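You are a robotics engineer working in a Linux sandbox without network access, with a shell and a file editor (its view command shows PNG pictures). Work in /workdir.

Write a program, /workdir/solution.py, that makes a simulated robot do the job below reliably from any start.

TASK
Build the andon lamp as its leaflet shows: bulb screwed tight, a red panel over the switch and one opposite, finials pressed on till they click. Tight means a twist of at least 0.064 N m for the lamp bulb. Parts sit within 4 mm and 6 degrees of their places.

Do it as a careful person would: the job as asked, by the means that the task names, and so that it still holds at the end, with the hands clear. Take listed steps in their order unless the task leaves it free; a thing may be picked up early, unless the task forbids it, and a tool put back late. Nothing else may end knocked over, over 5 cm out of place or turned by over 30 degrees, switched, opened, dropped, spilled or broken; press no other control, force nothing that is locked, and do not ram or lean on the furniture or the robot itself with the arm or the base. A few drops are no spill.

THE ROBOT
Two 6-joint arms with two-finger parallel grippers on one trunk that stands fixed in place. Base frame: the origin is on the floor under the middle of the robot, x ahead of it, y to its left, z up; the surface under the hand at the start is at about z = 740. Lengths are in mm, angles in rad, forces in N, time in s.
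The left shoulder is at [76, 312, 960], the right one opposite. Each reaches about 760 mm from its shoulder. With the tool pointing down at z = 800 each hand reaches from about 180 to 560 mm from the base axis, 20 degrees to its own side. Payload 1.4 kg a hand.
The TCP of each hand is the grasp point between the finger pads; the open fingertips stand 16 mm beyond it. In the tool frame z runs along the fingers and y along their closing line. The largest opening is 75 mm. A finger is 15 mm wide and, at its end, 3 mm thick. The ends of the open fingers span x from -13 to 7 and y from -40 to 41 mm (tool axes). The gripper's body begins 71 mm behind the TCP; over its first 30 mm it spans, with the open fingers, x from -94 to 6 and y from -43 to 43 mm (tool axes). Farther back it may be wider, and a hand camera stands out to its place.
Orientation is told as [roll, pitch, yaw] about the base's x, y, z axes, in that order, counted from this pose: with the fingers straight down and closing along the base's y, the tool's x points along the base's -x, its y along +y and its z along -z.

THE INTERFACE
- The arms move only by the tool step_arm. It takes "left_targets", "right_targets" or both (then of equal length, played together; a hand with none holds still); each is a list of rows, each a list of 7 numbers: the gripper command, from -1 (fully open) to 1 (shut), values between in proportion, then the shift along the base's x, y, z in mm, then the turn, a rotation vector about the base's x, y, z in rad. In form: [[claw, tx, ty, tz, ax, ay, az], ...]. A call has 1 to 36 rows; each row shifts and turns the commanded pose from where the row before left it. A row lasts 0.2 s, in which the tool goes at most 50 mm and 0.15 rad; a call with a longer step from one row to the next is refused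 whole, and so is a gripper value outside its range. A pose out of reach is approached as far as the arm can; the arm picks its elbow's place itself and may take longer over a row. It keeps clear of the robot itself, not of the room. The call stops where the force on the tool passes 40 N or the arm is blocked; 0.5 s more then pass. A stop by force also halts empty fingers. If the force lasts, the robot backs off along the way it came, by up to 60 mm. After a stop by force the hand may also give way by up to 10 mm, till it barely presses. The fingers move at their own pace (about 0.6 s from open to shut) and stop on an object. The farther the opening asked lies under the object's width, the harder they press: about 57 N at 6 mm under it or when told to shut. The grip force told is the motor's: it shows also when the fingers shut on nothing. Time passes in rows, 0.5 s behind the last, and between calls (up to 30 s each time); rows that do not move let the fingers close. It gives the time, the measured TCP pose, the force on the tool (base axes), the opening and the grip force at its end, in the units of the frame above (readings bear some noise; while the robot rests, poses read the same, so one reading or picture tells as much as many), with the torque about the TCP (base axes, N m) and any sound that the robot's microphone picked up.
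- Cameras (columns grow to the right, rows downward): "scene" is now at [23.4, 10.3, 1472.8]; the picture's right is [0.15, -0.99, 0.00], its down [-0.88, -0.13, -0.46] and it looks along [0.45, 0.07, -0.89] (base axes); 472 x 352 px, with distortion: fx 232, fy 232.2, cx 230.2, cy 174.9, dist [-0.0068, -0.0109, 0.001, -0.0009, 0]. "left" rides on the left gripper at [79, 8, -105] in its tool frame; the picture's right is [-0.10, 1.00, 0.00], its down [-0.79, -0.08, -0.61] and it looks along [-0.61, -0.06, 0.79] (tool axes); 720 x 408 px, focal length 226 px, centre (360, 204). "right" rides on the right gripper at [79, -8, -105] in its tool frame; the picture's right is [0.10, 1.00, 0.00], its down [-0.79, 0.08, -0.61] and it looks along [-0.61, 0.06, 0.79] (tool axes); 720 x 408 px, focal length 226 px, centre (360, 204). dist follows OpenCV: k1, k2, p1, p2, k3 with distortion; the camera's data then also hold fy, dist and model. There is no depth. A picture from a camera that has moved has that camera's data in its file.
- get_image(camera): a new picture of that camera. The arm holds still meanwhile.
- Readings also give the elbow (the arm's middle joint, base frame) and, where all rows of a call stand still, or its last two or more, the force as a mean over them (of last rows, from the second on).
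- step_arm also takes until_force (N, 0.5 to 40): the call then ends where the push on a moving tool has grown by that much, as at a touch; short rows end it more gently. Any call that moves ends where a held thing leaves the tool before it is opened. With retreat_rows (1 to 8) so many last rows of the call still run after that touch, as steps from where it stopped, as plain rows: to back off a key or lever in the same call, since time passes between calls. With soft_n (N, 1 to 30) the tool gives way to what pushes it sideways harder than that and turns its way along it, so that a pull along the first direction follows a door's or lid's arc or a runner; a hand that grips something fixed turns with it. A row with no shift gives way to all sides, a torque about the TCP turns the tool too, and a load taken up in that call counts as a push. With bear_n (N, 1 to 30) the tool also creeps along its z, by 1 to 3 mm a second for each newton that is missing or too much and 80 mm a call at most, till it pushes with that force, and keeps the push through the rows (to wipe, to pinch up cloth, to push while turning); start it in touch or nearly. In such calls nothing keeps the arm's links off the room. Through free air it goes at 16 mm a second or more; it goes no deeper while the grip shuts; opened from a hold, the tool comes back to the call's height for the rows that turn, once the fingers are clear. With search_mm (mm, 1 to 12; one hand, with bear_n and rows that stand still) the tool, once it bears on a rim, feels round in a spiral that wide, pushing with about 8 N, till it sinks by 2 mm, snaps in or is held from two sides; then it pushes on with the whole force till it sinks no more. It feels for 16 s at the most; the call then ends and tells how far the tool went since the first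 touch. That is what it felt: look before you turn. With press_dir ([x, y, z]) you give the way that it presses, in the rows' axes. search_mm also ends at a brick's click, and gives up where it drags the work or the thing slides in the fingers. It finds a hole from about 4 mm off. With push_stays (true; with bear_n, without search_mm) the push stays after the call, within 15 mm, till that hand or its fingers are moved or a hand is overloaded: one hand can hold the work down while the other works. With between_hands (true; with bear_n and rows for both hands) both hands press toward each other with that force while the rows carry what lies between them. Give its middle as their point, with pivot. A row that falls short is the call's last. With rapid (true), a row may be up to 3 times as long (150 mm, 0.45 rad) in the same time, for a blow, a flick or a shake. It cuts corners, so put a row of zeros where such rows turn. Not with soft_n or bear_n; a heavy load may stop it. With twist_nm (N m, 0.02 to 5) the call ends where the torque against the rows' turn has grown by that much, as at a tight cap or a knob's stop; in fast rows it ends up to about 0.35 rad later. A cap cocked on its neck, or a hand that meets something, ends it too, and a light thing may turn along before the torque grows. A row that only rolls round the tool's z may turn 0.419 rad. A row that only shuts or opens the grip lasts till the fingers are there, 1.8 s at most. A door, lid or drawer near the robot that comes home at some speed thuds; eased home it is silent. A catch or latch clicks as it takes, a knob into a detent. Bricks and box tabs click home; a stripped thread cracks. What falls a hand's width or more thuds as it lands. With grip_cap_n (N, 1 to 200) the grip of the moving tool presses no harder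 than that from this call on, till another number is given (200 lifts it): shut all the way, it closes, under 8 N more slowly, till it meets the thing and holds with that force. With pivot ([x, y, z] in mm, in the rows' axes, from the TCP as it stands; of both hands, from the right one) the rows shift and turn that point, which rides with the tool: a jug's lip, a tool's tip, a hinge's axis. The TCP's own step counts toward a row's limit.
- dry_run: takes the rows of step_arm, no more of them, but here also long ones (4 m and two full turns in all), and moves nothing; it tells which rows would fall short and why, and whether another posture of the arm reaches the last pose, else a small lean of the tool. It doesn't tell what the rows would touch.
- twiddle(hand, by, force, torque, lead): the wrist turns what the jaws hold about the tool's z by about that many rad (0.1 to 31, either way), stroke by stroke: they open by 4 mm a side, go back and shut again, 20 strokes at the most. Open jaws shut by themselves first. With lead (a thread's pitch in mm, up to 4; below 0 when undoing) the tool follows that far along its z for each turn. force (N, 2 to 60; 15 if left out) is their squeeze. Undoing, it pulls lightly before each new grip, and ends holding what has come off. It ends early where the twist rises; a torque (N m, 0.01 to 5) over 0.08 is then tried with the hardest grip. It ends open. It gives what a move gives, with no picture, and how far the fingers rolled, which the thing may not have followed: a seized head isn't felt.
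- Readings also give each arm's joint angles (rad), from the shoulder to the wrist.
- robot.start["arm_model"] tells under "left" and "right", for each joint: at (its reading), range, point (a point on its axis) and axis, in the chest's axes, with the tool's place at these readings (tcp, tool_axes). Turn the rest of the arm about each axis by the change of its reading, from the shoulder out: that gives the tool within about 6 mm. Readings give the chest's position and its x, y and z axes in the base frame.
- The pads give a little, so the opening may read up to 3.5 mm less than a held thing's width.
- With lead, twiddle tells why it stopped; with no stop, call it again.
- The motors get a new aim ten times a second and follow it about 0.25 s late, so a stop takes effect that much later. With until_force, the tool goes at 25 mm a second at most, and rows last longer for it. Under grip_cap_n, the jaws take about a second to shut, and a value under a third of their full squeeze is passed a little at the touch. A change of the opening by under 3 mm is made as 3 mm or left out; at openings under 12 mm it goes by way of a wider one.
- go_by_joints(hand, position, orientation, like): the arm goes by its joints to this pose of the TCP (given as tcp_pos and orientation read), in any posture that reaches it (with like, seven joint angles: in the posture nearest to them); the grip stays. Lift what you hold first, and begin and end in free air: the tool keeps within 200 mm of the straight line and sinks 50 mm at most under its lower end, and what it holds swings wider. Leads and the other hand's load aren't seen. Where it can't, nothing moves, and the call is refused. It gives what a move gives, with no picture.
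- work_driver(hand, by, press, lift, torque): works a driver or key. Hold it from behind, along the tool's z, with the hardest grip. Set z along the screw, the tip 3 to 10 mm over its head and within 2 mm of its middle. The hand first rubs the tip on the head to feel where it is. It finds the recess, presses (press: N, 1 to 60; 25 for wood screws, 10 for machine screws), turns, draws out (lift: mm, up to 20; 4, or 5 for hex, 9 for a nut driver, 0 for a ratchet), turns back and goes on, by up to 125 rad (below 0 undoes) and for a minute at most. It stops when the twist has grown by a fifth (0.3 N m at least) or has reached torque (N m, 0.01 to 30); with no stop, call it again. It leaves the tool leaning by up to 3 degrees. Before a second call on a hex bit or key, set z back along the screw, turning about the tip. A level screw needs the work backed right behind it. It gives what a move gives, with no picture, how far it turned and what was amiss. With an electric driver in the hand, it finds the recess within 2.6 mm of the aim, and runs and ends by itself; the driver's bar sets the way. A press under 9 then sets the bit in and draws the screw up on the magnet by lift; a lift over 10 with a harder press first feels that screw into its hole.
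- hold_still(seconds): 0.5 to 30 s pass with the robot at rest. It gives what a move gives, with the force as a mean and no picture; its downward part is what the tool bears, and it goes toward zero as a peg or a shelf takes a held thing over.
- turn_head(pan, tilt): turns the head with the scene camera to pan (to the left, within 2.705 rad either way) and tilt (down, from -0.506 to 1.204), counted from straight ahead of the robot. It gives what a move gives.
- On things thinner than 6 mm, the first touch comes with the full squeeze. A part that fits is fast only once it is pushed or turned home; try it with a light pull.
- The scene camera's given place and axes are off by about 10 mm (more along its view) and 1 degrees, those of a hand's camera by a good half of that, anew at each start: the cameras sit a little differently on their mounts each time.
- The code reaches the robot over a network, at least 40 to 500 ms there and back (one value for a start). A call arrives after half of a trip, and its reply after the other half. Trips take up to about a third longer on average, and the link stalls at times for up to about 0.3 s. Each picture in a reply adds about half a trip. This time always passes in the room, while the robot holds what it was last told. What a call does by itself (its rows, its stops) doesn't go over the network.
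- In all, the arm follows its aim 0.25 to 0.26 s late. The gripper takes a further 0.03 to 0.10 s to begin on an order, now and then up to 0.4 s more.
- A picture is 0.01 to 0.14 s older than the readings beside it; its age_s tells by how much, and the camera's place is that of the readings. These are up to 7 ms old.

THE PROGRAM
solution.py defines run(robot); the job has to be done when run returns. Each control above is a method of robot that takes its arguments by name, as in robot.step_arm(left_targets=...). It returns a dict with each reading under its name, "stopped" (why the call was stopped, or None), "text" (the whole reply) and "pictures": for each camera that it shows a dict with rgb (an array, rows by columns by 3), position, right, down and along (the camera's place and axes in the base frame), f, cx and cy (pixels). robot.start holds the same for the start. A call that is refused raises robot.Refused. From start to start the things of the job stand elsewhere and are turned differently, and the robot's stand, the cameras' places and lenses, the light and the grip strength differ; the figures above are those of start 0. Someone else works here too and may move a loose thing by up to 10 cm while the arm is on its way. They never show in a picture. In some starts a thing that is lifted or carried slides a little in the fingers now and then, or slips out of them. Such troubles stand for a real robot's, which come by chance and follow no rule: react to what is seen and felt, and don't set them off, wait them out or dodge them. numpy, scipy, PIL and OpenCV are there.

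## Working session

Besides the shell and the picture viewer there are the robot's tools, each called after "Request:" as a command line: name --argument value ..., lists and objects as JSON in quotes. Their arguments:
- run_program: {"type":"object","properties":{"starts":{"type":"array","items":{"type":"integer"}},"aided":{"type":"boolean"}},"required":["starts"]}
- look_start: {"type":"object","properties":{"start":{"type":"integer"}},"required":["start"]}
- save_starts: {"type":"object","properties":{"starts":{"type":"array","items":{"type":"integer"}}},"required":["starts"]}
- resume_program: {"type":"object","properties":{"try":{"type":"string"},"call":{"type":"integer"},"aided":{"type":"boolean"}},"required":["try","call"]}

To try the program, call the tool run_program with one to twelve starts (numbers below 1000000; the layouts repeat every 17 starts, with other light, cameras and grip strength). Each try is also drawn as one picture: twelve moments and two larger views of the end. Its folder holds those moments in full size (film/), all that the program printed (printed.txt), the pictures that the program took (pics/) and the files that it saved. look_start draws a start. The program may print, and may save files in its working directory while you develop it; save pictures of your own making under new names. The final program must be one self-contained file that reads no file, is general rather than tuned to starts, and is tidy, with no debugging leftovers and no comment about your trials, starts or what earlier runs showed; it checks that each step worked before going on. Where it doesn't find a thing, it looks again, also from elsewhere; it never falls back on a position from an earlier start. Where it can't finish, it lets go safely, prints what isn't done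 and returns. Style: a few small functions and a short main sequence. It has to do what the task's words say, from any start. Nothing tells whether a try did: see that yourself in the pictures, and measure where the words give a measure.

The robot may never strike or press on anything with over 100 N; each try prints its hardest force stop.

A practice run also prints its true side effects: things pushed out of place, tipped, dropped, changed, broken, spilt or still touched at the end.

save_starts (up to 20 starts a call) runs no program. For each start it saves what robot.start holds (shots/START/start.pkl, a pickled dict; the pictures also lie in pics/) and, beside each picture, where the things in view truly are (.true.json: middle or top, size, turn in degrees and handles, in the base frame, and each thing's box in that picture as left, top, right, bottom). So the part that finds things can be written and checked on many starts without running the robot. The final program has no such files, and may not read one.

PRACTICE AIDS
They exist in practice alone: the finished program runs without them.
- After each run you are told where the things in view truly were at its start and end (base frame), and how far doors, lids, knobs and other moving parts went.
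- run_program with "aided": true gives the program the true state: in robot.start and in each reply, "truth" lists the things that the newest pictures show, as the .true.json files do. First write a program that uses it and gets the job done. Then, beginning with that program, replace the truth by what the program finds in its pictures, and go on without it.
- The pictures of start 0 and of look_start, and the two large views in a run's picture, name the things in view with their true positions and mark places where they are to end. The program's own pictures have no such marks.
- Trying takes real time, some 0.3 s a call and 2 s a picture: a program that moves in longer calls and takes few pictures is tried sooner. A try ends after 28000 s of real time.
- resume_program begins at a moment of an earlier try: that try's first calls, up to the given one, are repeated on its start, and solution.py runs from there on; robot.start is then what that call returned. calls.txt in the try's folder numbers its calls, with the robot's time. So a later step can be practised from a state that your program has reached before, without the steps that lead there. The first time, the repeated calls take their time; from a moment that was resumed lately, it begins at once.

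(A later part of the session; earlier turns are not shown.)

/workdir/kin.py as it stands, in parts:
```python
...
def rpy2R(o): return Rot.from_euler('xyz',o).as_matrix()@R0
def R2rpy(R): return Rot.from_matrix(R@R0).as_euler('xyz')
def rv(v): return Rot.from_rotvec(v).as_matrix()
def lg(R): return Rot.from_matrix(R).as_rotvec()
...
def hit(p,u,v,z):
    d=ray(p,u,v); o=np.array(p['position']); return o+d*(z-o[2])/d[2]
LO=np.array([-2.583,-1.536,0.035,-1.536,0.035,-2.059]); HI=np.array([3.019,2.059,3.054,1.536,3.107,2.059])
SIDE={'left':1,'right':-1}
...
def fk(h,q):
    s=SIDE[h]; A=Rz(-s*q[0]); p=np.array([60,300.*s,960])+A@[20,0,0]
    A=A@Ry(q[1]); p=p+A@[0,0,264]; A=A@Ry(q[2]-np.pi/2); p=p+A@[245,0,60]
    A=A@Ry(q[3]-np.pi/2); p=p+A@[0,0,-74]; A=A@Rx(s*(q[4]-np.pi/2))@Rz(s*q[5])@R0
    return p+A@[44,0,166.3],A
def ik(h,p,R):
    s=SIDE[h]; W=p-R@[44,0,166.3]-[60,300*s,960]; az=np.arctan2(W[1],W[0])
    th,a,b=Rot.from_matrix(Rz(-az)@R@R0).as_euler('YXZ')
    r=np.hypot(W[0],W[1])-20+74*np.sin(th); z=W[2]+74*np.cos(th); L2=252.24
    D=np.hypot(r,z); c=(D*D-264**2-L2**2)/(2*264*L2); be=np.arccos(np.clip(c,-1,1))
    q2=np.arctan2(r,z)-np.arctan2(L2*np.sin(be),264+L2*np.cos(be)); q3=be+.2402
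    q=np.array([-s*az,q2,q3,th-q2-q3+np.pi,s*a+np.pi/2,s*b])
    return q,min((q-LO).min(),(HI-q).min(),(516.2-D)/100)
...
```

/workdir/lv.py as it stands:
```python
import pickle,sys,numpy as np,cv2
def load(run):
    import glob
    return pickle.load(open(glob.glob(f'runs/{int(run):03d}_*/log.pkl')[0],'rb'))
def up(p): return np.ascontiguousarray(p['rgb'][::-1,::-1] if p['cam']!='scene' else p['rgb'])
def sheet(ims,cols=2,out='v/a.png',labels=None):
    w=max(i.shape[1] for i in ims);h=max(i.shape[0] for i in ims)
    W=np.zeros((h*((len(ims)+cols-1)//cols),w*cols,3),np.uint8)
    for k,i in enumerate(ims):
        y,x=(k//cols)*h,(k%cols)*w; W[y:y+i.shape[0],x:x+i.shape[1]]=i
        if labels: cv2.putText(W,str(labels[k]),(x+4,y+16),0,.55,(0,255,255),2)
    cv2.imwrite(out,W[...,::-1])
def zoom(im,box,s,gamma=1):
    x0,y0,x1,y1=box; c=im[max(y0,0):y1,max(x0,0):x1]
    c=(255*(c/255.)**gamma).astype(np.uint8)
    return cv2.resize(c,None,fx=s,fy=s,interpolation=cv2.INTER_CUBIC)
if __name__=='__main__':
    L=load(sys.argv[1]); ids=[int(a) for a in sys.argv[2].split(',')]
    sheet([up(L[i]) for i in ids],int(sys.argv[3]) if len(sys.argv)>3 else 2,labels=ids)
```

View /workdir/v/a.png

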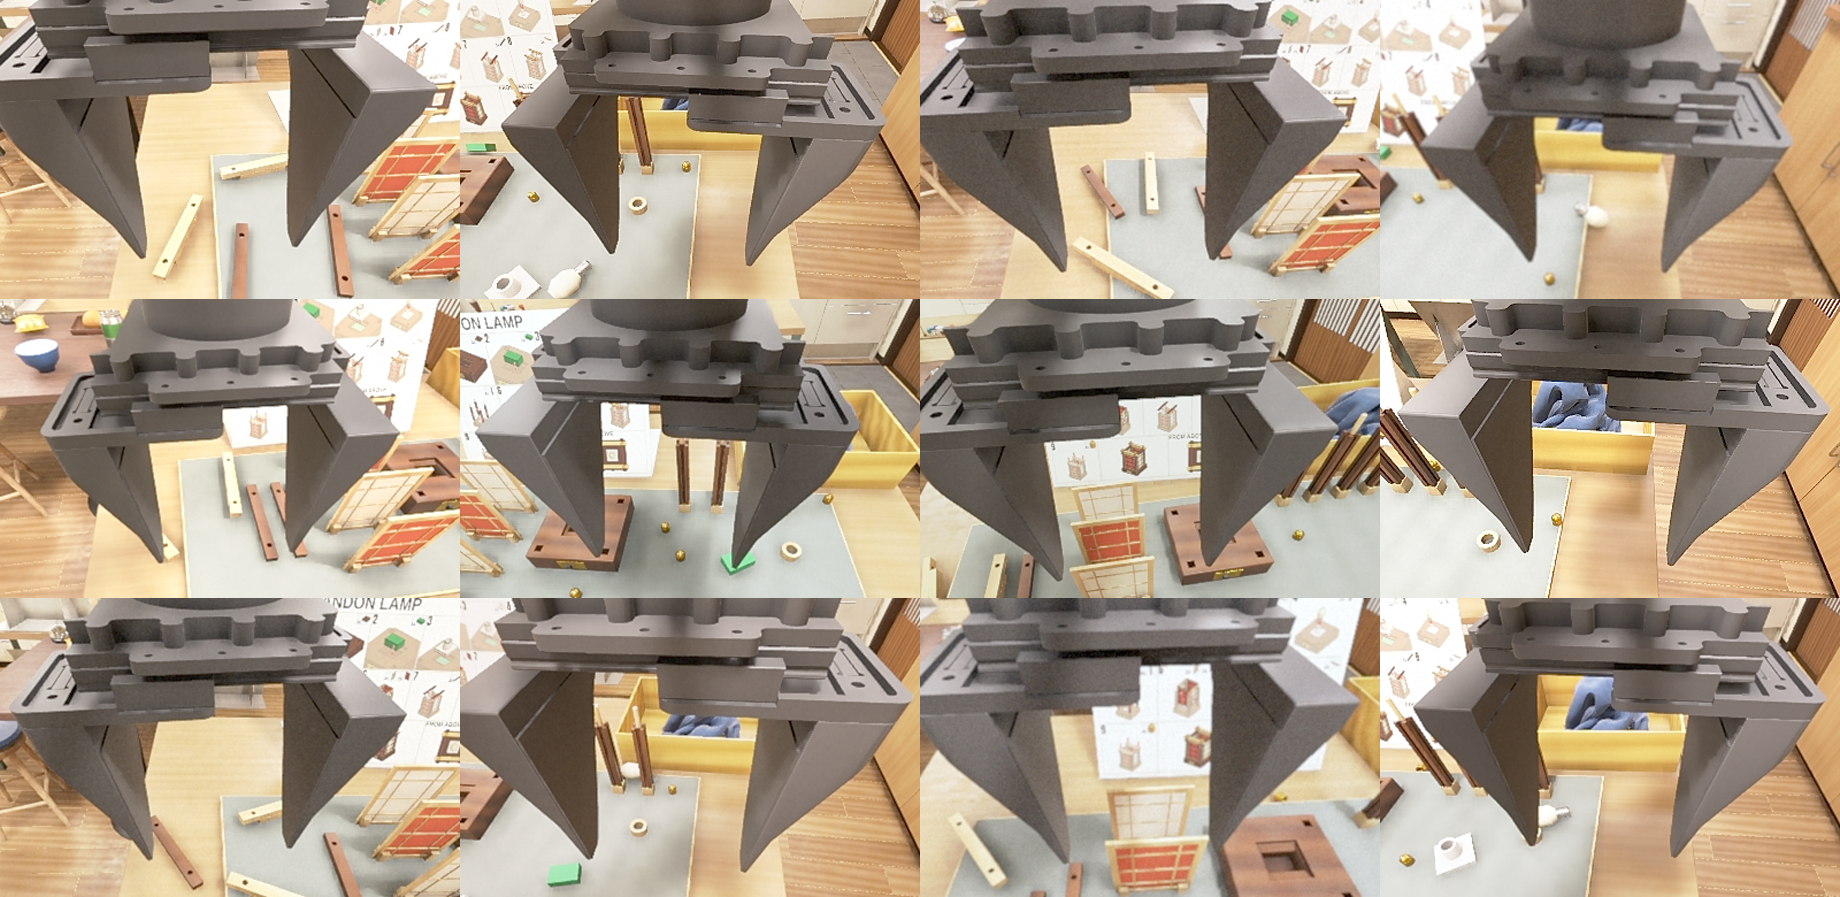

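View /workdir/v/b.png

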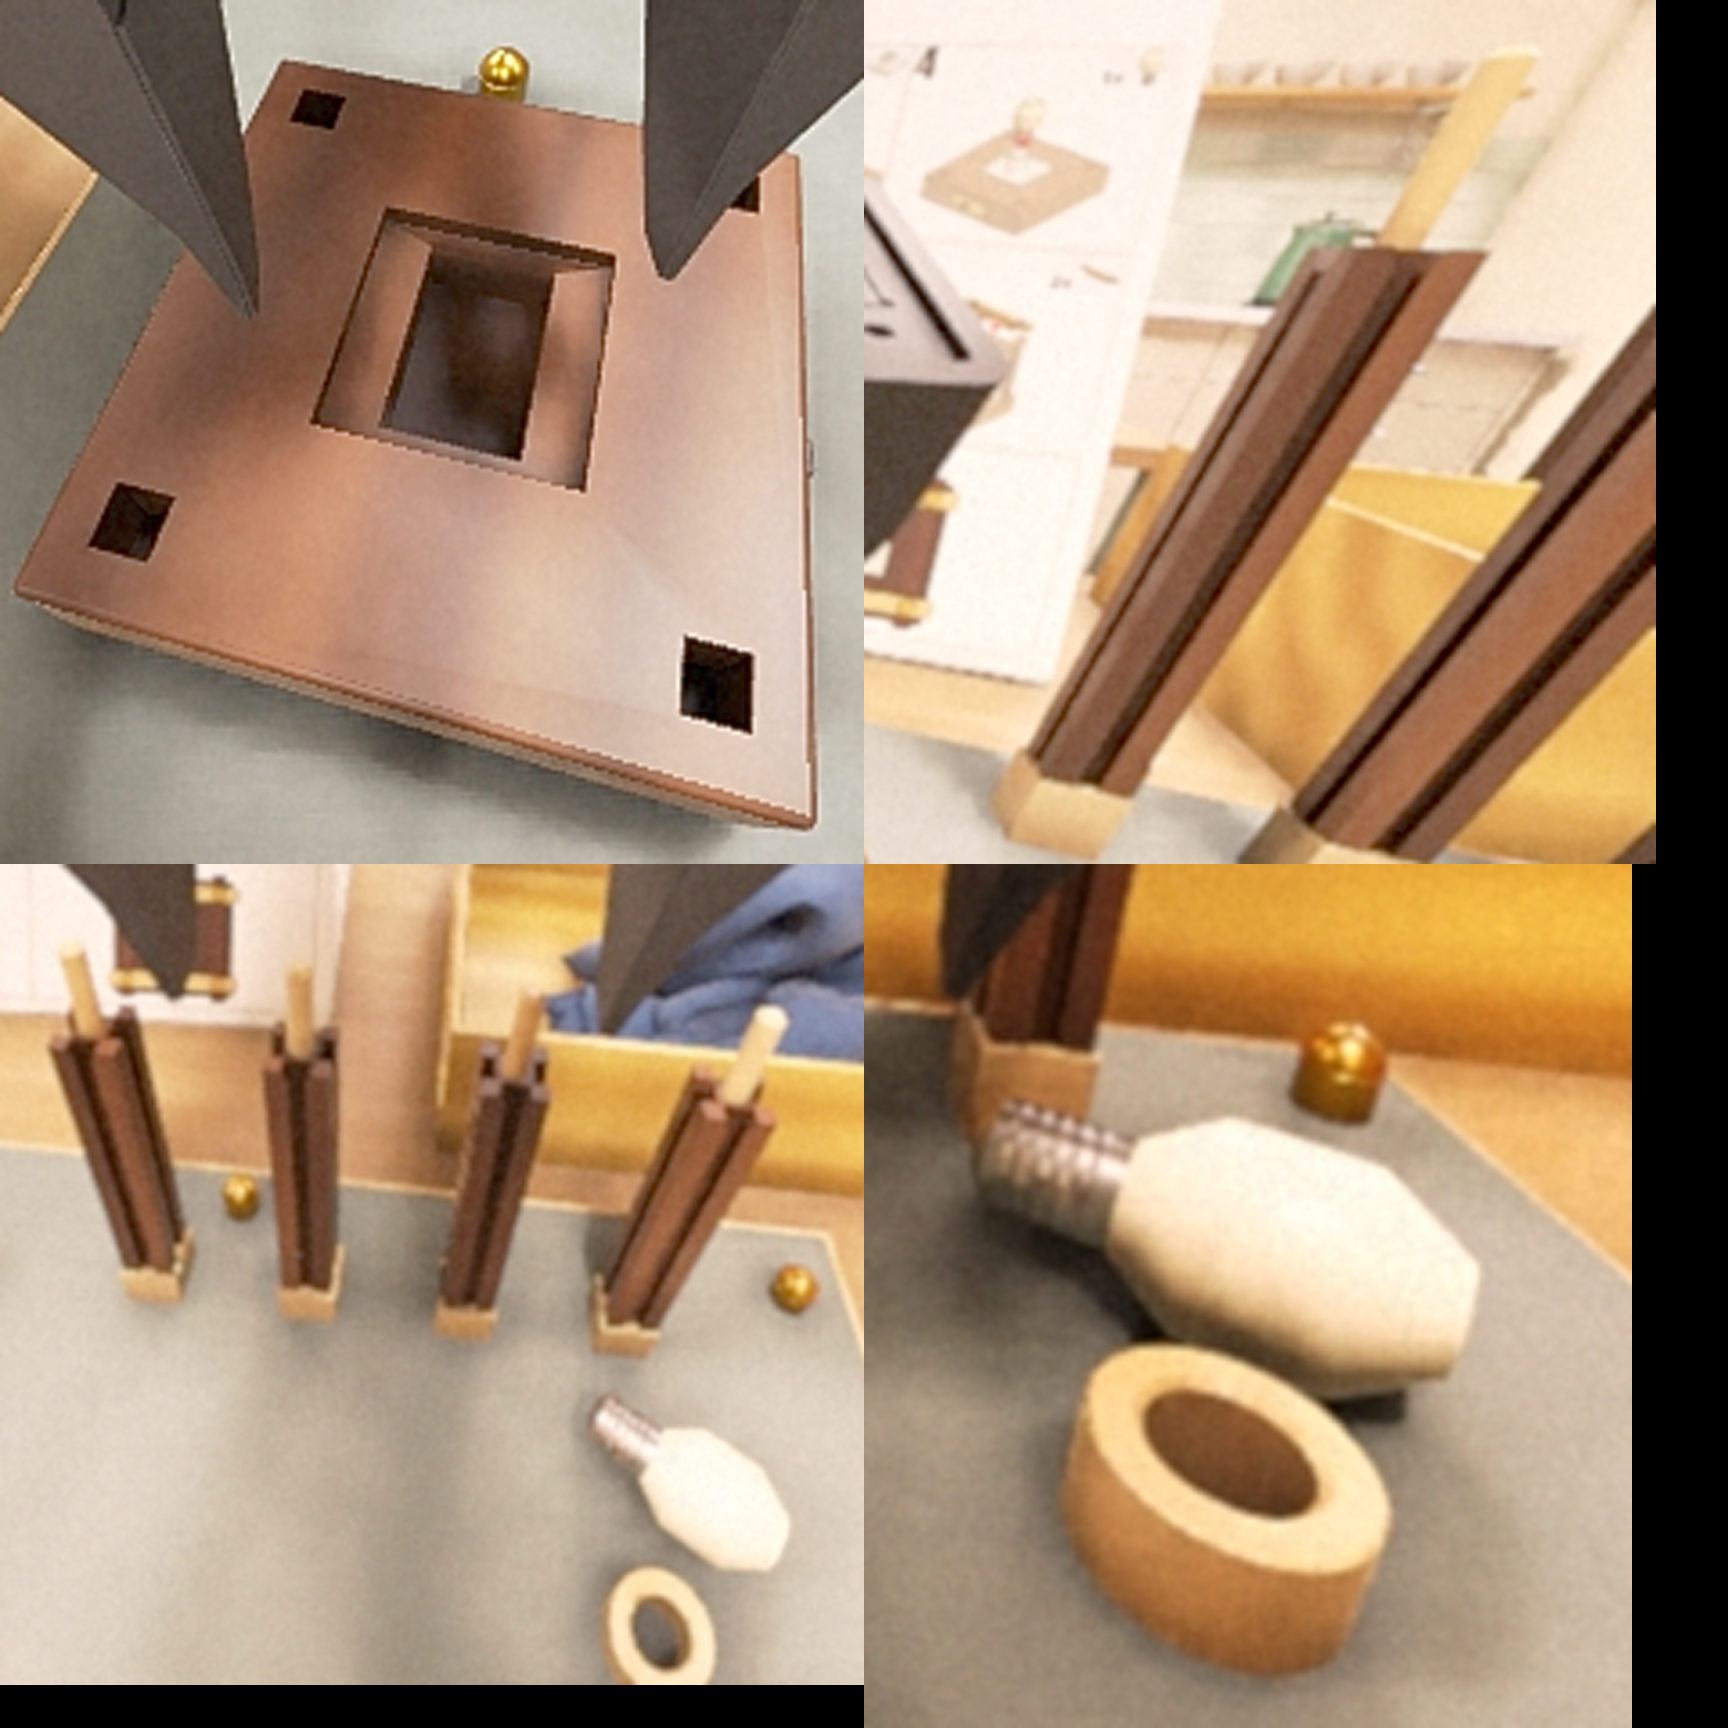

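```bash
cd /workdir
mkdir -p src; cat > src/a_geometry.py <<'E'
"""Builds the andon lamp with two soft, uncalibrated arms.

Everything is measured by fitting solid models to the edges in the pictures.
Poses are 4x4 matrices in mm.  The world frame stands on the board under the
middle of the lamp base, with z up and the switch on the -x side.
"""
import itertools

import cv2
import numpy as np
from scipy.spatial import ConvexHull
from scipy.spatial.transform import Rotation

# ---------------------------------------------------------------- poses

inv = np.linalg.inv
norm = np.linalg.norm
X, Y, Z = np.eye(3)


def pose(shift=(0, 0, 0), turn=(0, 0, 0)):
    """The pose with this origin and this rotation vector."""
    T = np.eye(4)
    T[:3, :3] = cv2.Rodrigues(np.array(turn, float))[0]
    T[:3, 3] = shift
    return T


def twist(T):
    """Shift and rotation vector of a pose, as six numbers."""
    return np.r_[T[:3, 3], Rotation.from_matrix(T[:3, :3]).as_rotvec()]


def nudged(T, step):
    """T shifted and turned about its own origin, along the outer axes."""
    out = pose(turn=step[3:]) @ T
    out[:3, 3] = T[:3, 3] + step[:3]
    return out


def gap(A, B):
    """The step that nudges A onto B."""
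    return np.r_[B[:3, 3] - A[:3, 3], twist(B @ inv(A))[3:]]


def raised(T, height):
    return pose(height * Z) @ T


def frame(x, y, z, origin):
    T = np.eye(4)
    T[:3] = np.column_stack([x, y, z, origin])
    return T


def apply(T, points):
    return points @ T[:3, :3].T + T[:3, 3]


def unit(v):
    return v / np.maximum(norm(v, axis=-1, keepdims=True), 1e-9)


# ---------------------------------------------------------------- solids

COLOURS = dict(
    room=(170, 140, 110), table=(215, 170, 110), felt=(150, 150, 135), dark=(125, 70, 48),
    light=(228, 185, 115), hole=(25, 15, 10), green=(60, 170, 70), white=(225, 205, 190),
    glass=(235, 215, 175), steel=(160, 140, 125), brass=(170, 110, 20), red=(205, 60, 30),
    cream=(220, 190, 150), black=(52, 46, 46), post=(95, 52, 38))
MATERIAL = {name: i for i, name in enumerate(COLOURS)}
LOG_COLOUR = np.log(np.array(list(COLOURS.values())) + 25.0)
MAX_FACES = 18


def box(material, x, y, z):
    """A block; each span is (from, to), or a width that is centred on zero."""
    spans = [(-s / 2, s / 2) if np.isscalar(s) else s for s in (x, y, z)]
    return [(material, np.array(list(itertools.product(*spans)), float))]


def lathe(material, profile, at=(0, 0)):
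    """A round body along z from a profile of (diameter, height) pairs."""
    a = np.arange(16) * np.pi / 8
    rings = [np.c_[at[0] + 0.505 * d * np.cos(a), at[1] + 0.505 * d * np.sin(a), np.full(16, z)]
             for d, z in profile]
    return [(material, np.r_[low, high]) for low, high in zip(rings, rings[1:])]


def placed(solids, T):
    return [(material, apply(T, points)) for material, points in solids]


def faces_and_edges(points):
    """Planes of a convex hull, and its edges with the normals on their two sides."""
    hull = ConvexHull(points)
    _, first, face = np.unique(hull.equations.round(4) + 0.0, axis=0,
                               return_index=True, return_inverse=True)
    planes, face, edges = hull.equations[first], face.ravel(), []
    for i, k in itertools.product(range(len(face)), range(3)):
        j = hull.neighbors[i, k]
        if face[i] < face[j]:
            ends = points[np.delete(hull.simplices[i], k)]
            edges.append(np.r_[ends, planes[[face[i], face[j]], :3]])
    return planes, edges


class Shape:
    """A rigid body made of convex solids."""

    def __init__(self, solids):
        self.solids = solids
        hulls = [faces_and_edges(points) for _, points in solids]
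        self.planes = np.array([np.resize(planes, (MAX_FACES, 4)) for planes, _ in hulls])
        self.edges = np.array([edge for _, edges in hulls for edge in edges])
        self.material = np.array([MATERIAL[material] for material, _ in solids])
        self.corners = np.array([box(None, *zip(p.min(0), p.max(0)))[0][1] for _, p in solids])
        self.points = np.concatenate([points for _, points in solids])

    def planes_at(self, T):
        return self.planes @ inv(T)
E
cat > src/c_vision.py <<'E'


# ---------------------------------------------------------------- fitting models to pictures

class View:
    """One picture, with the pose of the camera that took it."""

    def __init__(self, picture):
        self.f, self.centre = picture["f"], np.array([picture["cx"], picture["cy"]]) - 0.5
        self.rgb = picture["rgb"]
        if "dist" in picture:
            K = np.array([[self.f, 0, self.centre[0]], [0, self.f, self.centre[1]], [0, 0, 1]])
            self.rgb = cv2.undistort(self.rgb, K, np.array(picture["dist"]))
        self.size = np.array(self.rgb.shape[1::-1])
        self.told = frame(*(unit(np.array(picture[k])) for k in ("right", "down", "along")),
                          picture["position"])
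        self.pose = self.told
        self.blurred = {}

    def smooth(self, sigma):
        if sigma not in self.blurred:
            self.blurred[sigma] = cv2.GaussianBlur(self.rgb.astype(np.float32), (0, 0), sigma)
        return self.blurred[sigma]

    def sample(self, uv, sigma=0.6):
        """Colours at the pixels uv[rows, columns]."""
        uv = uv.astype(np.float32)
        return cv2.remap(self.smooth(sigma), uv[..., 0], uv[..., 1], cv2.INTER_LINEAR,
                         borderMode=cv2.BORDER_REPLICATE)

    def project(self, p):
        return self.centre + self.f * p[..., :2] / np.maximum(p[..., 2:], 1.0)

    def rays(self, uv):
        return np.c_[(uv - self.centre) / self.f, np.ones(len(uv))]

    def holds(self, uv, border=3):
        return ((uv > border) & (uv < self.size - 1 - border)).all(-1)

    def cast(self, bodies, uv):
        """Depth, body, material and normal of what each pixel shows.

        bodies lists (shape, pose in the camera's frame).
        """
        planes = np.concatenate([s.planes_at(T) for s, T in bodies]).astype(np.float32)
        corners = np.concatenate([apply(T, s.corners) for s, T in bodies])
        owner = np.concatenate([np.full(len(s.planes), i) for i, (s, _) in enumerate(bodies)])
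        materials = np.concatenate([s.material for s, _ in bodies])
        seen, ahead = self.project(corners), corners[..., 2] > 1
        low = np.where(ahead.all(1)[:, None], seen.min(1), -np.inf)
        high = np.where(ahead.all(1)[:, None], seen.max(1), np.inf)
        u, v = uv[:, :1], uv[:, 1:]
        ray, solid = np.nonzero((u > low[:, 0]) & (u < high[:, 0]) & (v > low[:, 1])
                                & (v < high[:, 1]) & ahead.any(1))
        p = planes[solid]
        slope = (p[..., :3] @ self.rays(uv).astype(np.float32)[ray, :, None])[..., 0] + 1e-12
        reach = -p[..., 3] / slope
        entry = np.where(slope < 0, reach, -1e9)
        near = entry.max(1)
        hits = np.flatnonzero((near < np.where(slope > 0, reach, 1e9).min(1)) & (near > 1))
        hits = hits[np.argsort(-near[hits])]
        depth, body = np.full(len(uv), 1e4), np.full(len(uv), -1)
        material, normal = np.zeros(len(uv), int), np.zeros((len(uv), 3))
        depth[ray[hits]], body[ray[hits]] = near[hits], owner[solid[hits]]
        material[ray[hits]] = materials[solid[hits]]
        normal[ray[hits]] = p[hits, entry[hits].argmax(1), :3]
        return depth, body, material, normal


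def edge_points(view, shape, T, spacing):
    """Points along the edges of a body that face the camera, with the edges' directions."""
    a, b = apply(T, shape.edges[:, 0]), apply(T, shape.edges[:, 1])
    normals = shape.edges[:, 2:] @ T[:3, :3].T
    facing = np.einsum("ijk,ik->ij", normals, a) < 0
    sharp = (normals[:, 0] * normals[:, 1]).sum(1) < 0.5
    wanted = (facing[:, 0] != facing[:, 1]) | (facing.all(1) & sharp)
    pixels = norm(np.cross(b - a, unit(a + b)), axis=1) * view.f / np.maximum(norm(a + b, axis=1) / 2, 50)
    total = np.cumsum(np.minimum(pixels, 600) * wanted)
    marks = np.arange(spacing / 2, total[-1], spacing)
    edge = np.searchsorted(total, marks)
    along = (total[edge] - marks) / np.minimum(pixels, 600)[edge]
    start, span = shape.edges[edge, 0], shape.edges[edge, 1] - shape.edges[edge, 0]
    return start + along[:, None] * span, unit(span)


class Outline:
    """The visible edge points of some bodies in a view, with the colour step expected at each."""

    def __init__(self, view, bodies, others, spacing):
        self.view = view
        found = [edge_points(view, shape, T, spacing) for shape, T in bodies]
        body = np.concatenate([np.full(len(p), i) for i, (p, _) in enumerate(found)])
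        local = np.concatenate([p for p, _ in found])
        point = np.concatenate([apply(T, p) for (_, T), (p, _) in zip(bodies, found)])
        way = np.concatenate([d @ T[:3, :3].T for (_, T), (_, d) in zip(bodies, found)])
        uv = view.project(point)
        normal = unit(view.project(point + 0.1 * way) - uv) @ [[0, 1], [-1, 0]]
        keep = np.flatnonzero(view.holds(uv) & (point[:, 2] > 20))
        offsets = np.array([-1.6, -0.1, 0.1, 1.6])[:, None, None]
        probes = (uv[keep] + offsets * normal[keep]).reshape(-1, 2)
        depth, owner, material, face = (a.reshape(4, len(keep), *a.shape[1:])
                                        for a in view.cast(bodies + others, probes))
        up = inv(view.pose)[:3, 2]
        colour = LOG_COLOUR[material] + np.where(owner < 0, 0, 0.35 * (face @ up - 1))[..., None]
        step, at_edge = colour[3] - colour[0], colour[2] - colour[1]
        z = point[keep, 2]
        own = ((owner[1:3] == body[keep]) & (abs(depth[1:3] - z) < 1 + 0.01 * z)).any(0)
        own &= depth[1:3].min(0) > z - 1 - 0.01 * z
        jump = abs(depth[2] - depth[1]) > 4 + 0.02 * z
        fold = (face[1] * face[2]).sum(1) < 0.5
        good = own & ((norm(at_edge, axis=1) > 0.15) | jump | fold) & (norm(step - at_edge, axis=1) < 0.5)
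        backdrop = (owner[[0, 3]] < 0).any(0)
        self.signed = (norm(step, axis=1) > np.where(backdrop, 0.9, 0.3))[good]
        self.step = unit(step[good])
        self.weight = np.where(norm(step, axis=1) > 0.3, 1.0, np.where(backdrop, 0.6, 0.3))[good]
        keep = keep[good]
        self.body, self.local, self.normal = body[keep], local[keep], normal[keep]

    def __len__(self):
        return len(self.body)

    def pixels(self, poses):
        T = np.array(poses)[self.body]
        return self.view.project(np.einsum("nij,nj->ni", T[:, :3, :3], self.local) + T[:, :3, 3])

    def contrast(self, before, after):
        """How much the colours on the two sides of each point look like its edge."""
        step = np.log((after + 25) / (before + 25))
        along = np.einsum("nkc,nc->nk", step, self.step)
        size = np.sqrt(np.einsum("nkc,nkc->nk", step, step))
        return np.where(self.signed[:, None], np.maximum(along, 0), size)

    def scores(self, uv, sigma):
        """Edge scores from 0 to 1 at trial pixels uv[point, trial]."""
        reach = max(1.0, sigma) * self.normal[:, None]
        c = self.contrast(self.view.sample(uv - reach, sigma), self.view.sample(uv + reach, sigma))
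        return c / (c + 0.25)

    def measure(self, uv, reach):
        """Offset along the normal to the nearest good edge, and the trust in it."""
        s = np.arange(-reach - 1.5, reach + 1.51, 0.25)
        line = uv[:, None] + s[:, None] * self.normal[:, None]
        side = self.normal[:, None, ::-1] * [1, -1]
        colours = sum(self.view.sample(line + k * side) for k in (-1, 0, 1)) / 3
        before, after, s = colours[:, :-6], colours[:, 6:], s[3:-3]
        contrast = self.contrast(before, after)
        slope = norm(after - before, axis=2) * (contrast > 0.02)
        peak = (slope[:, 1:-1] >= slope[:, :-2]) & (slope[:, 1:-1] > slope[:, 2:])
        merit = peak * np.sqrt(contrast[:, 1:-1]) * np.exp(-0.5 * (s[1:-1] / (0.7 * reach)) ** 2)
        i, k = np.arange(len(uv)), merit.argmax(1) + 1
        low, mid, high = slope[i, k - 1], slope[i, k], slope[i, k + 1]
        offset = s[k] + 0.125 * np.clip((high - low) / (2 * mid - low - high + 1e-6), -1, 1)
        trust = np.clip((contrast[i, k] - 0.04) / 0.2, 0, 1) * (merit.max(1) > 0)
        return offset, trust


class Fit:
    """Fits the numbers x of a model to pictures, given a normal prior about zero.

    model(x) gives, for each view, the (shape, pose in the camera's frame) to be
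    matched; others holds what may hide them or lie behind them.
    """

    def __init__(self, views, model, others, sigma, spacing=4.0):
        self.views, self.model, self.others, self.spacing = views, model, others, spacing
        sigma = np.array(sigma, float)
        self.root = np.diag(sigma) if sigma.ndim == 1 else np.linalg.cholesky(sigma)
        self.y = np.zeros(len(sigma))
        self.information = np.eye(len(sigma))

    @property
    def x(self):
        return self.root @ self.y

    @property
    def covariance(self):
        return self.root @ inv(self.information) @ self.root.T

    def trace(self, spacing):
        outlines = [Outline(view, bodies, others, spacing)
                    for view, bodies, others in zip(self.views, self.model(self.x), self.others)]
        self.outlines = outlines
        return sum(map(len, outlines)) > 3

    def pixels(self, y):
        return [o.pixels([T for _, T in bodies])
                for o, bodies in zip(self.outlines, self.model(self.root @ y))]

    def linearised(self):
        """For each view that shows something: outline, pixels and their derivatives."""
        uv = self.pixels(self.y)
        moved = [self.pixels(self.y + 0.01 * e) for e in np.eye(len(self.y))]
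        return [(o, uv[i], np.stack([100 * (m[i] - uv[i]) for m in moved], -1))
                for i, o in enumerate(self.outlines) if len(o)]

    def search(self, blurs=(3.0, 2.0, 1.2), trials=400, spread=1.0):
        """Coarse alignment by sampling, from blurred to sharp."""
        random = np.random.default_rng(0)
        cover = np.eye(len(self.y)) * spread ** 2
        for sigma in blurs:
            if not self.trace(2 * self.spacing):
                break
            terms, mean = self.linearised(), np.zeros(len(self.y))
            total = sum(o.weight.sum() for o, _, _ in terms)
            for _ in range(3):
                steps = random.multivariate_normal(mean, cover, trials)
                steps[0] = mean
                score = sum(o.weight @ o.scores(uv[:, None] + (J @ steps.T).transpose(0, 2, 1), sigma)
                            for o, uv, J in terms) / total
                best = steps[np.argsort(0.003 * ((self.y + steps) ** 2).sum(1) - score)[:trials // 20]]
                mean = best[:trials // 60].mean(0)
                cover = 0.3 * cover + (best - mean).T @ (best - mean) / len(best)
            self.y = self.y + mean
        return self

    def refine(self, reaches=(3.0, 2.0, 1.5)):
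        """Robust least squares on the edges found near the model's own."""
        for reach in reaches:
            if not self.trace(self.spacing):
                break
            terms = self.linearised()
            J = np.concatenate([np.einsum("ni,nik->nk", o.normal, D) for o, _, D in terms])
            offset, trust = np.concatenate([o.measure(uv, reach) for o, uv, _ in terms], axis=1)
            trust = trust * np.concatenate([o.weight / np.sqrt(1 + np.bincount(o.body)[o.body] / 60)
                                            for o, _, _ in terms])
            step = np.zeros(len(self.y))
            for scale in reach * np.array([0.6, 0.4, 0.3, 0.3]):
                w = trust / (1 + ((offset - J @ step) / scale) ** 2) ** 2 / 0.7 ** 2
                self.information = np.eye(len(step)) + J.T @ (w[:, None] * J)
                step = np.linalg.solve(self.information, J.T @ (w * offset) - self.y)
            self.y = self.y + step
        return self

    def support(self):
        """For each body: the share of its visible outline that the pictures confirm, and its length."""
        self.trace(self.spacing)
        count = len(self.model(self.x)[0])
        found, total = np.zeros(count), np.zeros(count)
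        for o, uv in zip(self.outlines, self.pixels(self.y)):
            if len(o):
                offset, trust = o.measure(uv, 2.0)
                found += np.bincount(o.body, o.weight * trust * np.exp(-(offset / 0.9) ** 2), count)
                total += np.bincount(o.body, o.weight, count)
        return found / (total + 2), total * self.spacing
E
cat > dev.py <<'E'
import glob,json,pickle,time,sys,os
for _f in sorted(glob.glob('/workdir/src/[a-y]_*.py')): exec(compile(open(_f).read(),_f,'exec'))
from lv import load,sheet,zoom
np.set_printoptions(precision=2,suppress=True,linewidth=200)
def overlay(view,bodies,others=(),s=2,box_=None,gamma=.8,flip=True,spacing=4):
    im=cv2.resize((255*(view.rgb/255.)**gamma).astype(np.uint8),None,fx=s,fy=s,interpolation=cv2.INTER_CUBIC)
    o=Outline(view,list(bodies),list(others),spacing)
    if len(o):
        uv=o.pixels([T for _,T in bodies]); off,tr=o.measure(uv,2.)
        for p,f,t,w in zip(uv,off,tr,o.weight):
            c=(0,255,255) if (abs(f)<.8 and t>.3) else (255,0,255)
            q=(p+.5)*s-.5
            cv2.circle(im,(int(q[0]*16),int(q[1]*16)),int((16 if w>.5 else 8)*max(1,s/3)),c,-1,cv2.LINE_AA,4)
    if flip and view.size[0]>700: im=np.ascontiguousarray(im[::-1,::-1])
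    if box_ is not None: im=im[int(box_[1]*s):int(box_[3]*s),int(box_[0]*s):int(box_[2]*s)]
    return im
def truth_pose(t): return pose(t['centre'],[0,0,np.radians(t['yaw'])])
E
cat > t1.py <<'E'
from dev import *
L=load(4)
tr=json.load(open('shots/0/pics/000_scene.true.json'))['things']
S={'battery pack':box('green',46,30,17),'plain rail':box('dark',156,18,11),'lamp post':box('post',19,19,(-72,54)),'red lamp panel':box('light',99,4,124),'cream lamp panel':box('light',99,4,124),'lipped rail':box('light',156,18,(0,11))}
W=[(Shape(S[t['name']]),truth_pose(t)) for t in tr if t['name'] in S]
W+=[(Shape(box('dark',140,140,(0,32))+sum([box('hole',(x-5.5,x+5.5),(y-5.5,y+5.5),(31,32.02)) for x in (-55,55) for y in (-55,55)],[])),pose([420,50,751])),(Shape(box('felt',(220,570),(-390,490),(741,751))),np.eye(4))]
T0=[(Shape(box('table',(170,800),(-500,600),(700,740))),np.eye(4))]
G=[(Shape(box('black',(-70,70),(5,80),(75,76))),np.eye(4))]
ims=[]
for i in (8,24,26,15):
    v=View(L[i]); t=time.time()
    m=lambda x:[[(s,inv(nudged(v.told,x))@T) for s,T in W]]
    oth=[(s,inv(v.told)@T) for s,T in T0]+(G if i!=15 else [])
    f=Fit([v],m,[oth],[6,6,6,.04,.04,.04]).search((5.,3.,2.,1.2)).refine()
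    print(i,f.x[:3],np.degrees(f.x[3:]),f.support()[0],time.time()-t)
    ims.append(overlay(v,m(f.x)[0],oth,1.3 if i!=15 else 2,box_=None if i!=15 else (0,50,472,300)))
sheet(ims)
E
python3 t1.py
```

```text
8 [-6.15 -0.27 -0.14] [-0.92  0.44 -0.61] [0.   0.49 0.   0.   0.51 0.   0.   0.45 0.32 0.   0.51 0.19 0.   0.4  0.12] 0.27487754821777344
24 [ 2.04  5.5  14.17] [ 0.77  1.45 -1.34] [0.67 0.07 0.64 0.51 0.6  0.35 0.79 0.73 0.   0.46 0.75 0.   0.51 0.12 0.06] 0.36409616470336914
26 [-9.87  2.84  5.72] [ 1.77  0.43 -1.48] [0.2  0.   0.   0.   0.   0.   0.   0.   0.   0.   0.   0.   0.   0.57 0.22] 0.23460936546325684
15 [ 3.49  0.97 -6.72] [ 1.75 -1.13 -0.3 ] [0.23 0.71 0.26 0.58 0.57 0.47 0.68 0.6  0.44 0.33 0.62 0.61 0.49 0.18 0.26] 0.2022857666015625
```

View /workdir/v/a.png

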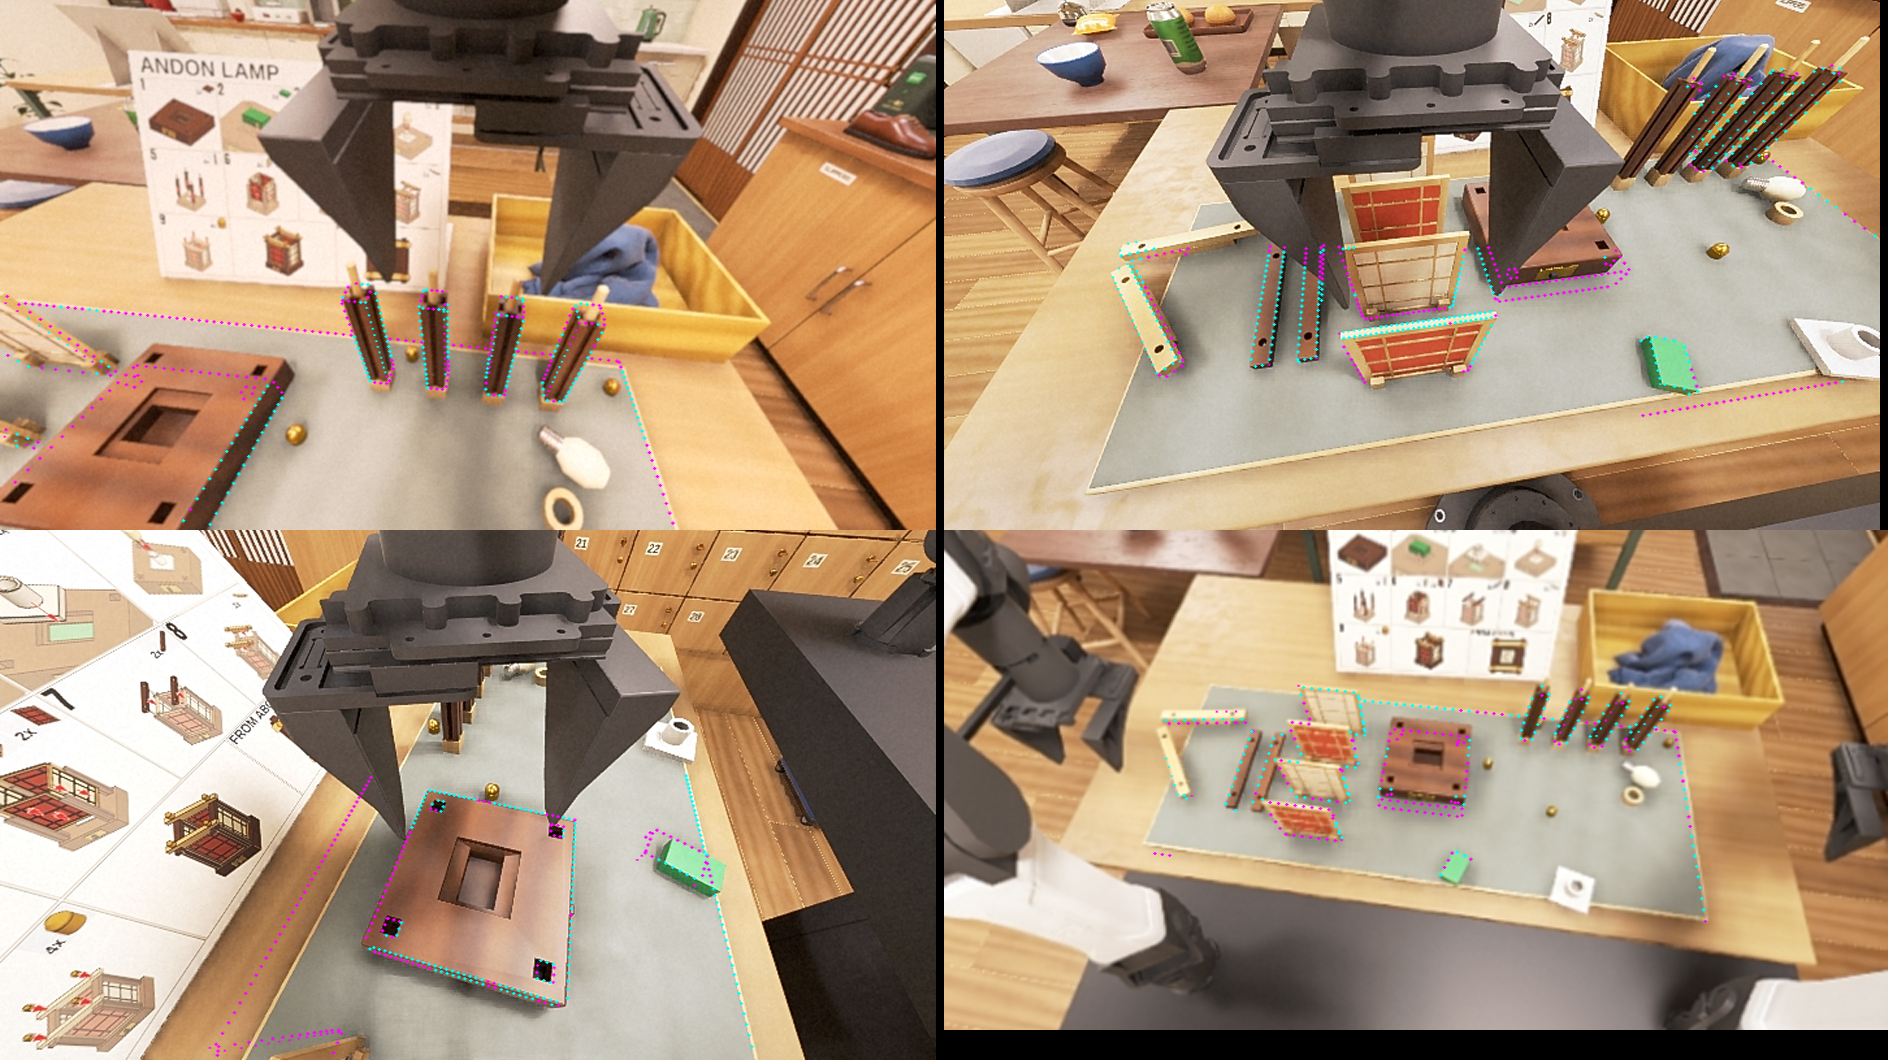

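```bash
cd /workdir; cat > ex.py <<'E'
import pickle,numpy as np
from kin import *
np.set_printoptions(precision=3,suppress=True,linewidth=200)
class X:
    def __init__(s,robot):
        s.r=robot; s.st=robot.start; s.log=[]; s.moves=[]; s.g={'left':-1,'right':-1}
        s.cmd={h:s.pose(h) for h in SIDE}
    def pose(s,h): return np.array(s.st[h+'_tcp_pos']),rpy2R(s.st[h+'_orientation'])
    def step(s,rows,**k):
        s.st=s.r.step_arm(**{h+'_targets':[list(map(float,r)) for r in rr] for h,rr in rows.items()},**k)
        for h,rr in rows.items():
            p,R=s.cmd[h]
            for r in rr: p=p+r[1:4]; R=rv(r[4:])@R
            s.cmd[h]=p,R
        s.moves.append((dict(s.cmd),{k:v for k,v in s.st.items() if k not in('pictures','truth')},rows,k))
        if s.st['stopped'] or s.extra(): print('  !!',s.st['stopped'],s.extra())
        return s.st
    def extra(s): return [l for l in s.st['text'].split('\n') if not l.startswith(('time','left_','right_','chest','head','stops so')) and 'joints allow' not in l]
    def goq(s,qs,v=35,n=None,**k):
        q0={h:ik(h,*s.cmd[h])[0] for h in qs}
        for n in ([n] if n else range(1,37)):
            rows={}
            for h in qs:
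                P=[fk(h,q0[h]+(qs[h]-q0[h])*t) for t in np.linspace(0,1,n+1)]
                rows[h]=[np.r_[s.g[h],b[0]-a[0],lg(b[1]@a[1].T)] for a,b in zip(P,P[1:])]
            if all(np.linalg.norm(r[1:4])<v and np.linalg.norm(r[4:])<.14 for rr in rows.values() for r in rr): break
        return s.step(rows,**k)
    def go(s,h,p,R,v=35,**k):
        if np.shape(R)==(3,): R=rpy2R(R)
        p=np.array(p,float); p0,Ra=s.cmd[h]; d=p-p0; w=lg(R@Ra.T)
        n=int(max(np.linalg.norm(d)/v,np.linalg.norm(w)/.12))+1
        m=min(ik(h,p0+d*t,rv(w*t)@Ra)[1] for t in np.linspace(.1,1,10))
        if m<0.01: print('SKIP',h,p,R2rpy(R),m); return False
        r=s.step({h:[np.r_[s.g[h],d/n,w/n]]*n},**k)
        print('GO',h,p,R2rpy(R),'m%.2f'%m,'err',s.pose(h)[0]-p,lg(s.pose(h)[1]@R.T),r[h+'_ft_force'])
        return True
    def grip(s,h,g,**k):
        s.g[h]=g; r=s.step({h:[np.r_[g,0,0,0,0,0,0]]},**k); print('GRIP',h,g,r[h+'_grip_width'],r[h+'_gripper_force'])
    def pic(s,c,tag=''):
        r=s.r.get_image(camera=c); p=dict(r['pictures'][c]); p['cam']=c; p['st']={k:v for k,v in s.st.items() if k not in('pictures','truth')}; p['truth']=r.get('truth'); p['tag']=tag; p['cmd']=dict(s.cmd)
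        s.log.append(p); print('PIC',len(s.log)-1,c,tag); return p
    def save(s): pickle.dump(s.log,open('log.pkl','wb')); pickle.dump(s.moves,open('moves.pkl','wb'))
E
cat > solution.py <<'E'
import sys; sys.path.insert(0,'/workdir')
from ex import *
def run(robot):
    x=X(robot); rng=np.random.default_rng(0)
    x.go('left',[330,400,980],[0,-.1,0]); x.go('right',[330,-330,980],[0,-.1,0])
    for h in SIDE:
        x.go(h,[330,400 if h=='left' else -200,900],[0,.25,0])
        for g in (-1,-.4,.3,1): x.grip(h,g); x.pic(h,'open')
        x.grip(h,-1)
        x.go(h,[330,330*SIDE[h],1000],[0,-.1,0])
    x.go('left',[330,130,1040],[0,-.3,-1.57])
    for p,o in [([330,-70,1040],[0,-.2,0]),([330,-70,1040],[0,-.3,1.57]),([380,-40,1080],[0,-1.3,0.0]),([300,-60,1020],[0,-.1,-.8])]:
        x.go('right',p,o); x.pic('left','other'); x.pic('right','other')
    x.go('right',[400,-300,1030],[0,-.6,0]); x.go('left',[400,300,1030],[0,-.6,0])
    q0={h:ik(h,*x.cmd[h])[0] for h in SIDE}
    for k in range(70):
        a=[.15,.03,.03,.015,.015,.015,.008][k%7]
        q={h:np.clip(ik(h,*x.cmd[h])[0]+rng.uniform(-a,a,6)*[1,1,1,2,2,2],q0[h]-.12,q0[h]+.12) for h in SIDE}
        x.goq(q)
        if k%10==9: x.step({h:[np.r_[-1,0,0,0,0,0,0]]*3 for h in SIDE})
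    x.save()
E
```

```text
(no output)
```

Request:
run_program --starts '[0]'

```text
start 0: the program ran to its end; ended at 130 s after 116 calls; force stops 0; side effects: none; picture: runs/005_start0/film.png
truly, at the start (base frame, mm): battery pack middle [257.0, -17.0, 759.0], turned 159.0 degrees; bulb holder middle [248.0, -198.0, 766.0], turned -104.0 degrees; lamp post middle [515.0, -120.0, 839.0], turned -90.0 degrees; red lamp panel middle [283.0, 220.0, 813.0], turned -90.0 degrees; plain rail middle [390.0, 325.0, 756.0], turned 0.0 degrees; lamp post middle [515.0, -180.0, 839.0], turned -90.0 degrees; cream lamp panel middle [353.0, 220.0, 813.0], turned -90.0 degrees; plain rail middle [390.0, 370.0, 756.0], turned 0.0 degrees; lamp post middle [515.0, -240.0, 839.0], turned -90.0 degrees; red lamp panel middle [423.0, 220.0, 813.0], turned -90.0 degrees; lipped rail middle [483.0, 474.0, 762.0], turned -82.0 degrees; lamp post middle [515.0, -300.0, 839.0], turned -90.0 degrees; cream lamp panel middle [493.0, 220.0, 813.0], turned -90.0 degrees; lipped rail middle [382.0, 495.0, 762.0], turned 36.0 degrees; lamp bulb middle [459.0, -310.0, 767.0], turned 30.0 degrees; brass finial middle [452.0, -57.0, 760.0], turned -174.0 degrees
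truly, at the end (base frame, mm): battery pack middle [257.0, -17.0, 759.0], turned 159.0 degrees; bulb holder middle [248.0, -198.0, 766.0], turned -104.0 degrees; lamp post middle [515.0, -120.0, 839.0], turned -90.0 degrees; red lamp panel middle [283.0, 220.0, 813.0], turned -90.0 degrees; plain rail middle [390.0, 325.0, 756.0], turned 0.0 degrees; lamp post middle [515.0, -180.0, 839.0], turned -90.0 degrees; cream lamp panel middle [353.0, 220.0, 813.0], turned -90.0 degrees; plain rail middle [390.0, 370.0, 756.0], turned 0.0 degrees; lamp post middle [515.0, -240.0, 839.0], turned -90.0 degrees; red lamp panel middle [423.0, 220.0, 813.0], turned -90.0 degrees; lipped rail middle [483.0, 474.0, 762.0], turned -82.0 degrees; lamp post middle [515.0, -300.0, 839.0], turned -90.0 degrees; cream lamp panel middle [493.0, 220.0, 813.0], turned -90.0 degrees; lipped rail middle [382.0, 495.0, 762.0], turned 36.0 degrees; lamp bulb middle [459.0, -310.0, 767.0], turned 30.0 degrees; brass finial middle [452.0, -57.0, 760.0], turned -174.0 degrees
GO left [330. 400. 980.] [ 0.  -0.1  0. ] m0.06 err [-3.   0.   4.5] [ 0.009 -0.006 -0.001] [-2.4, 0.6, -0.2]
GO right [ 330. -330.  980.] [ 0.  -0.1  0. ] m0.22 err [-1.6  0.7 -2.6] [-0.009  0.01  -0.005] [3.2, 0.3, 1.2]
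GO left [330. 400. 900.] [0.   0.25 0.  ] m0.25 err [-0.1 -0.6 -1.6] [-0.003 -0.015 -0.003] [-3.6, -0.8, -0.8]
GRIP left -1 75.1 0.0
PIC 0 left open
GRIP left -0.4 52.9 0.1
PIC 1 left open
GRIP left 0.3 25.9 0.0
PIC 2 left open
GRIP left 1 0.0 43.8
PIC 3 left open
GRIP left -1 75.1 0.1
GO left [ 330.  330. 1000.] [ 0.  -0.1  0. ] m0.22 err [ 1.7  2.6 -5.2] [0.005 0.013 0.002] [0.6, 0.0, -2.3]
GO right [ 330. -200.  900.] [0.   0.25 0.  ] m0.25 err [ 0.5 -4.5 -0.7] [-0.005 -0.014  0.006] [-1.7, -0.7, 0.5]
GRIP right -1 75.1 0.0
PIC 4 right open
GRIP right -0.4 52.9 0.1
PIC 5 right open
GRIP right 0.3 25.9 0.0
PIC 6 right open
GRIP right 1 0.0 44.0
PIC 7 right open
GRIP right -1 75.1 0.1
GO right [ 330. -330. 1000.] [ 0.  -0.1  0. ] m0.22 err [ 0.5  1.1 -7.6] [ 0.002  0.008 -0.005] [-0.7, 1.4, -2.6]
GO left [ 330.  130. 1040.] [ 0.   -0.3  -1.57] m0.11 err [-0.4  2.2 -0.1] [ 0.007 -0.01   0.014] [-3.1, 1.8, -2.0]
GO right [ 330.  -70. 1040.] [ 0.  -0.2  0. ] m0.05 err [ 0.2 -1.3  1. ] [ 0.016 -0.001 -0.001] [-3.4, -3.5, -2.9]
PIC 8 left other
PIC 9 right other
GO right [ 330.  -70. 1040.] [ 0.   -0.3   1.57] m0.09 err [ 1.2  1.1 -3.6] [-0.005  0.002 -0.009] [2.5, 1.2, 0.5]
PIC 10 left other
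PIC 11 right other
GO right [ 380.  -40. 1080.] [ 0.  -1.3  0. ] m0.28 err [-1.1 -1.7  2. ] [-0.006  0.003  0.001] [-0.4, -1.5, -0.6]
PIC 12 left other
PIC 13 right other
GO right [ 300.  -60. 1020.] [ 0.  -0.1 -0.8] m0.01 err [0.5 1.2 4.7] [ 0.01  -0.019  0.01 ] [1.7, 1.7, 2.3]
PIC 14 left other
PIC 15 right other
GO right [ 400. -300. 1030.] [ 0.  -0.6  0. ] m0.06 err [-2.5 -0.1 -2.3] [-0.002  0.015 -0.006] [1.8, 0.8, 1.9]
GO left [ 400.  300. 1030.] [ 0.  -0.6  0. ] m0.18 err [ 0.  -3.6  0.4] [-0.003  0.012 -0.016] [0.1, 0.2, -0.9]
```

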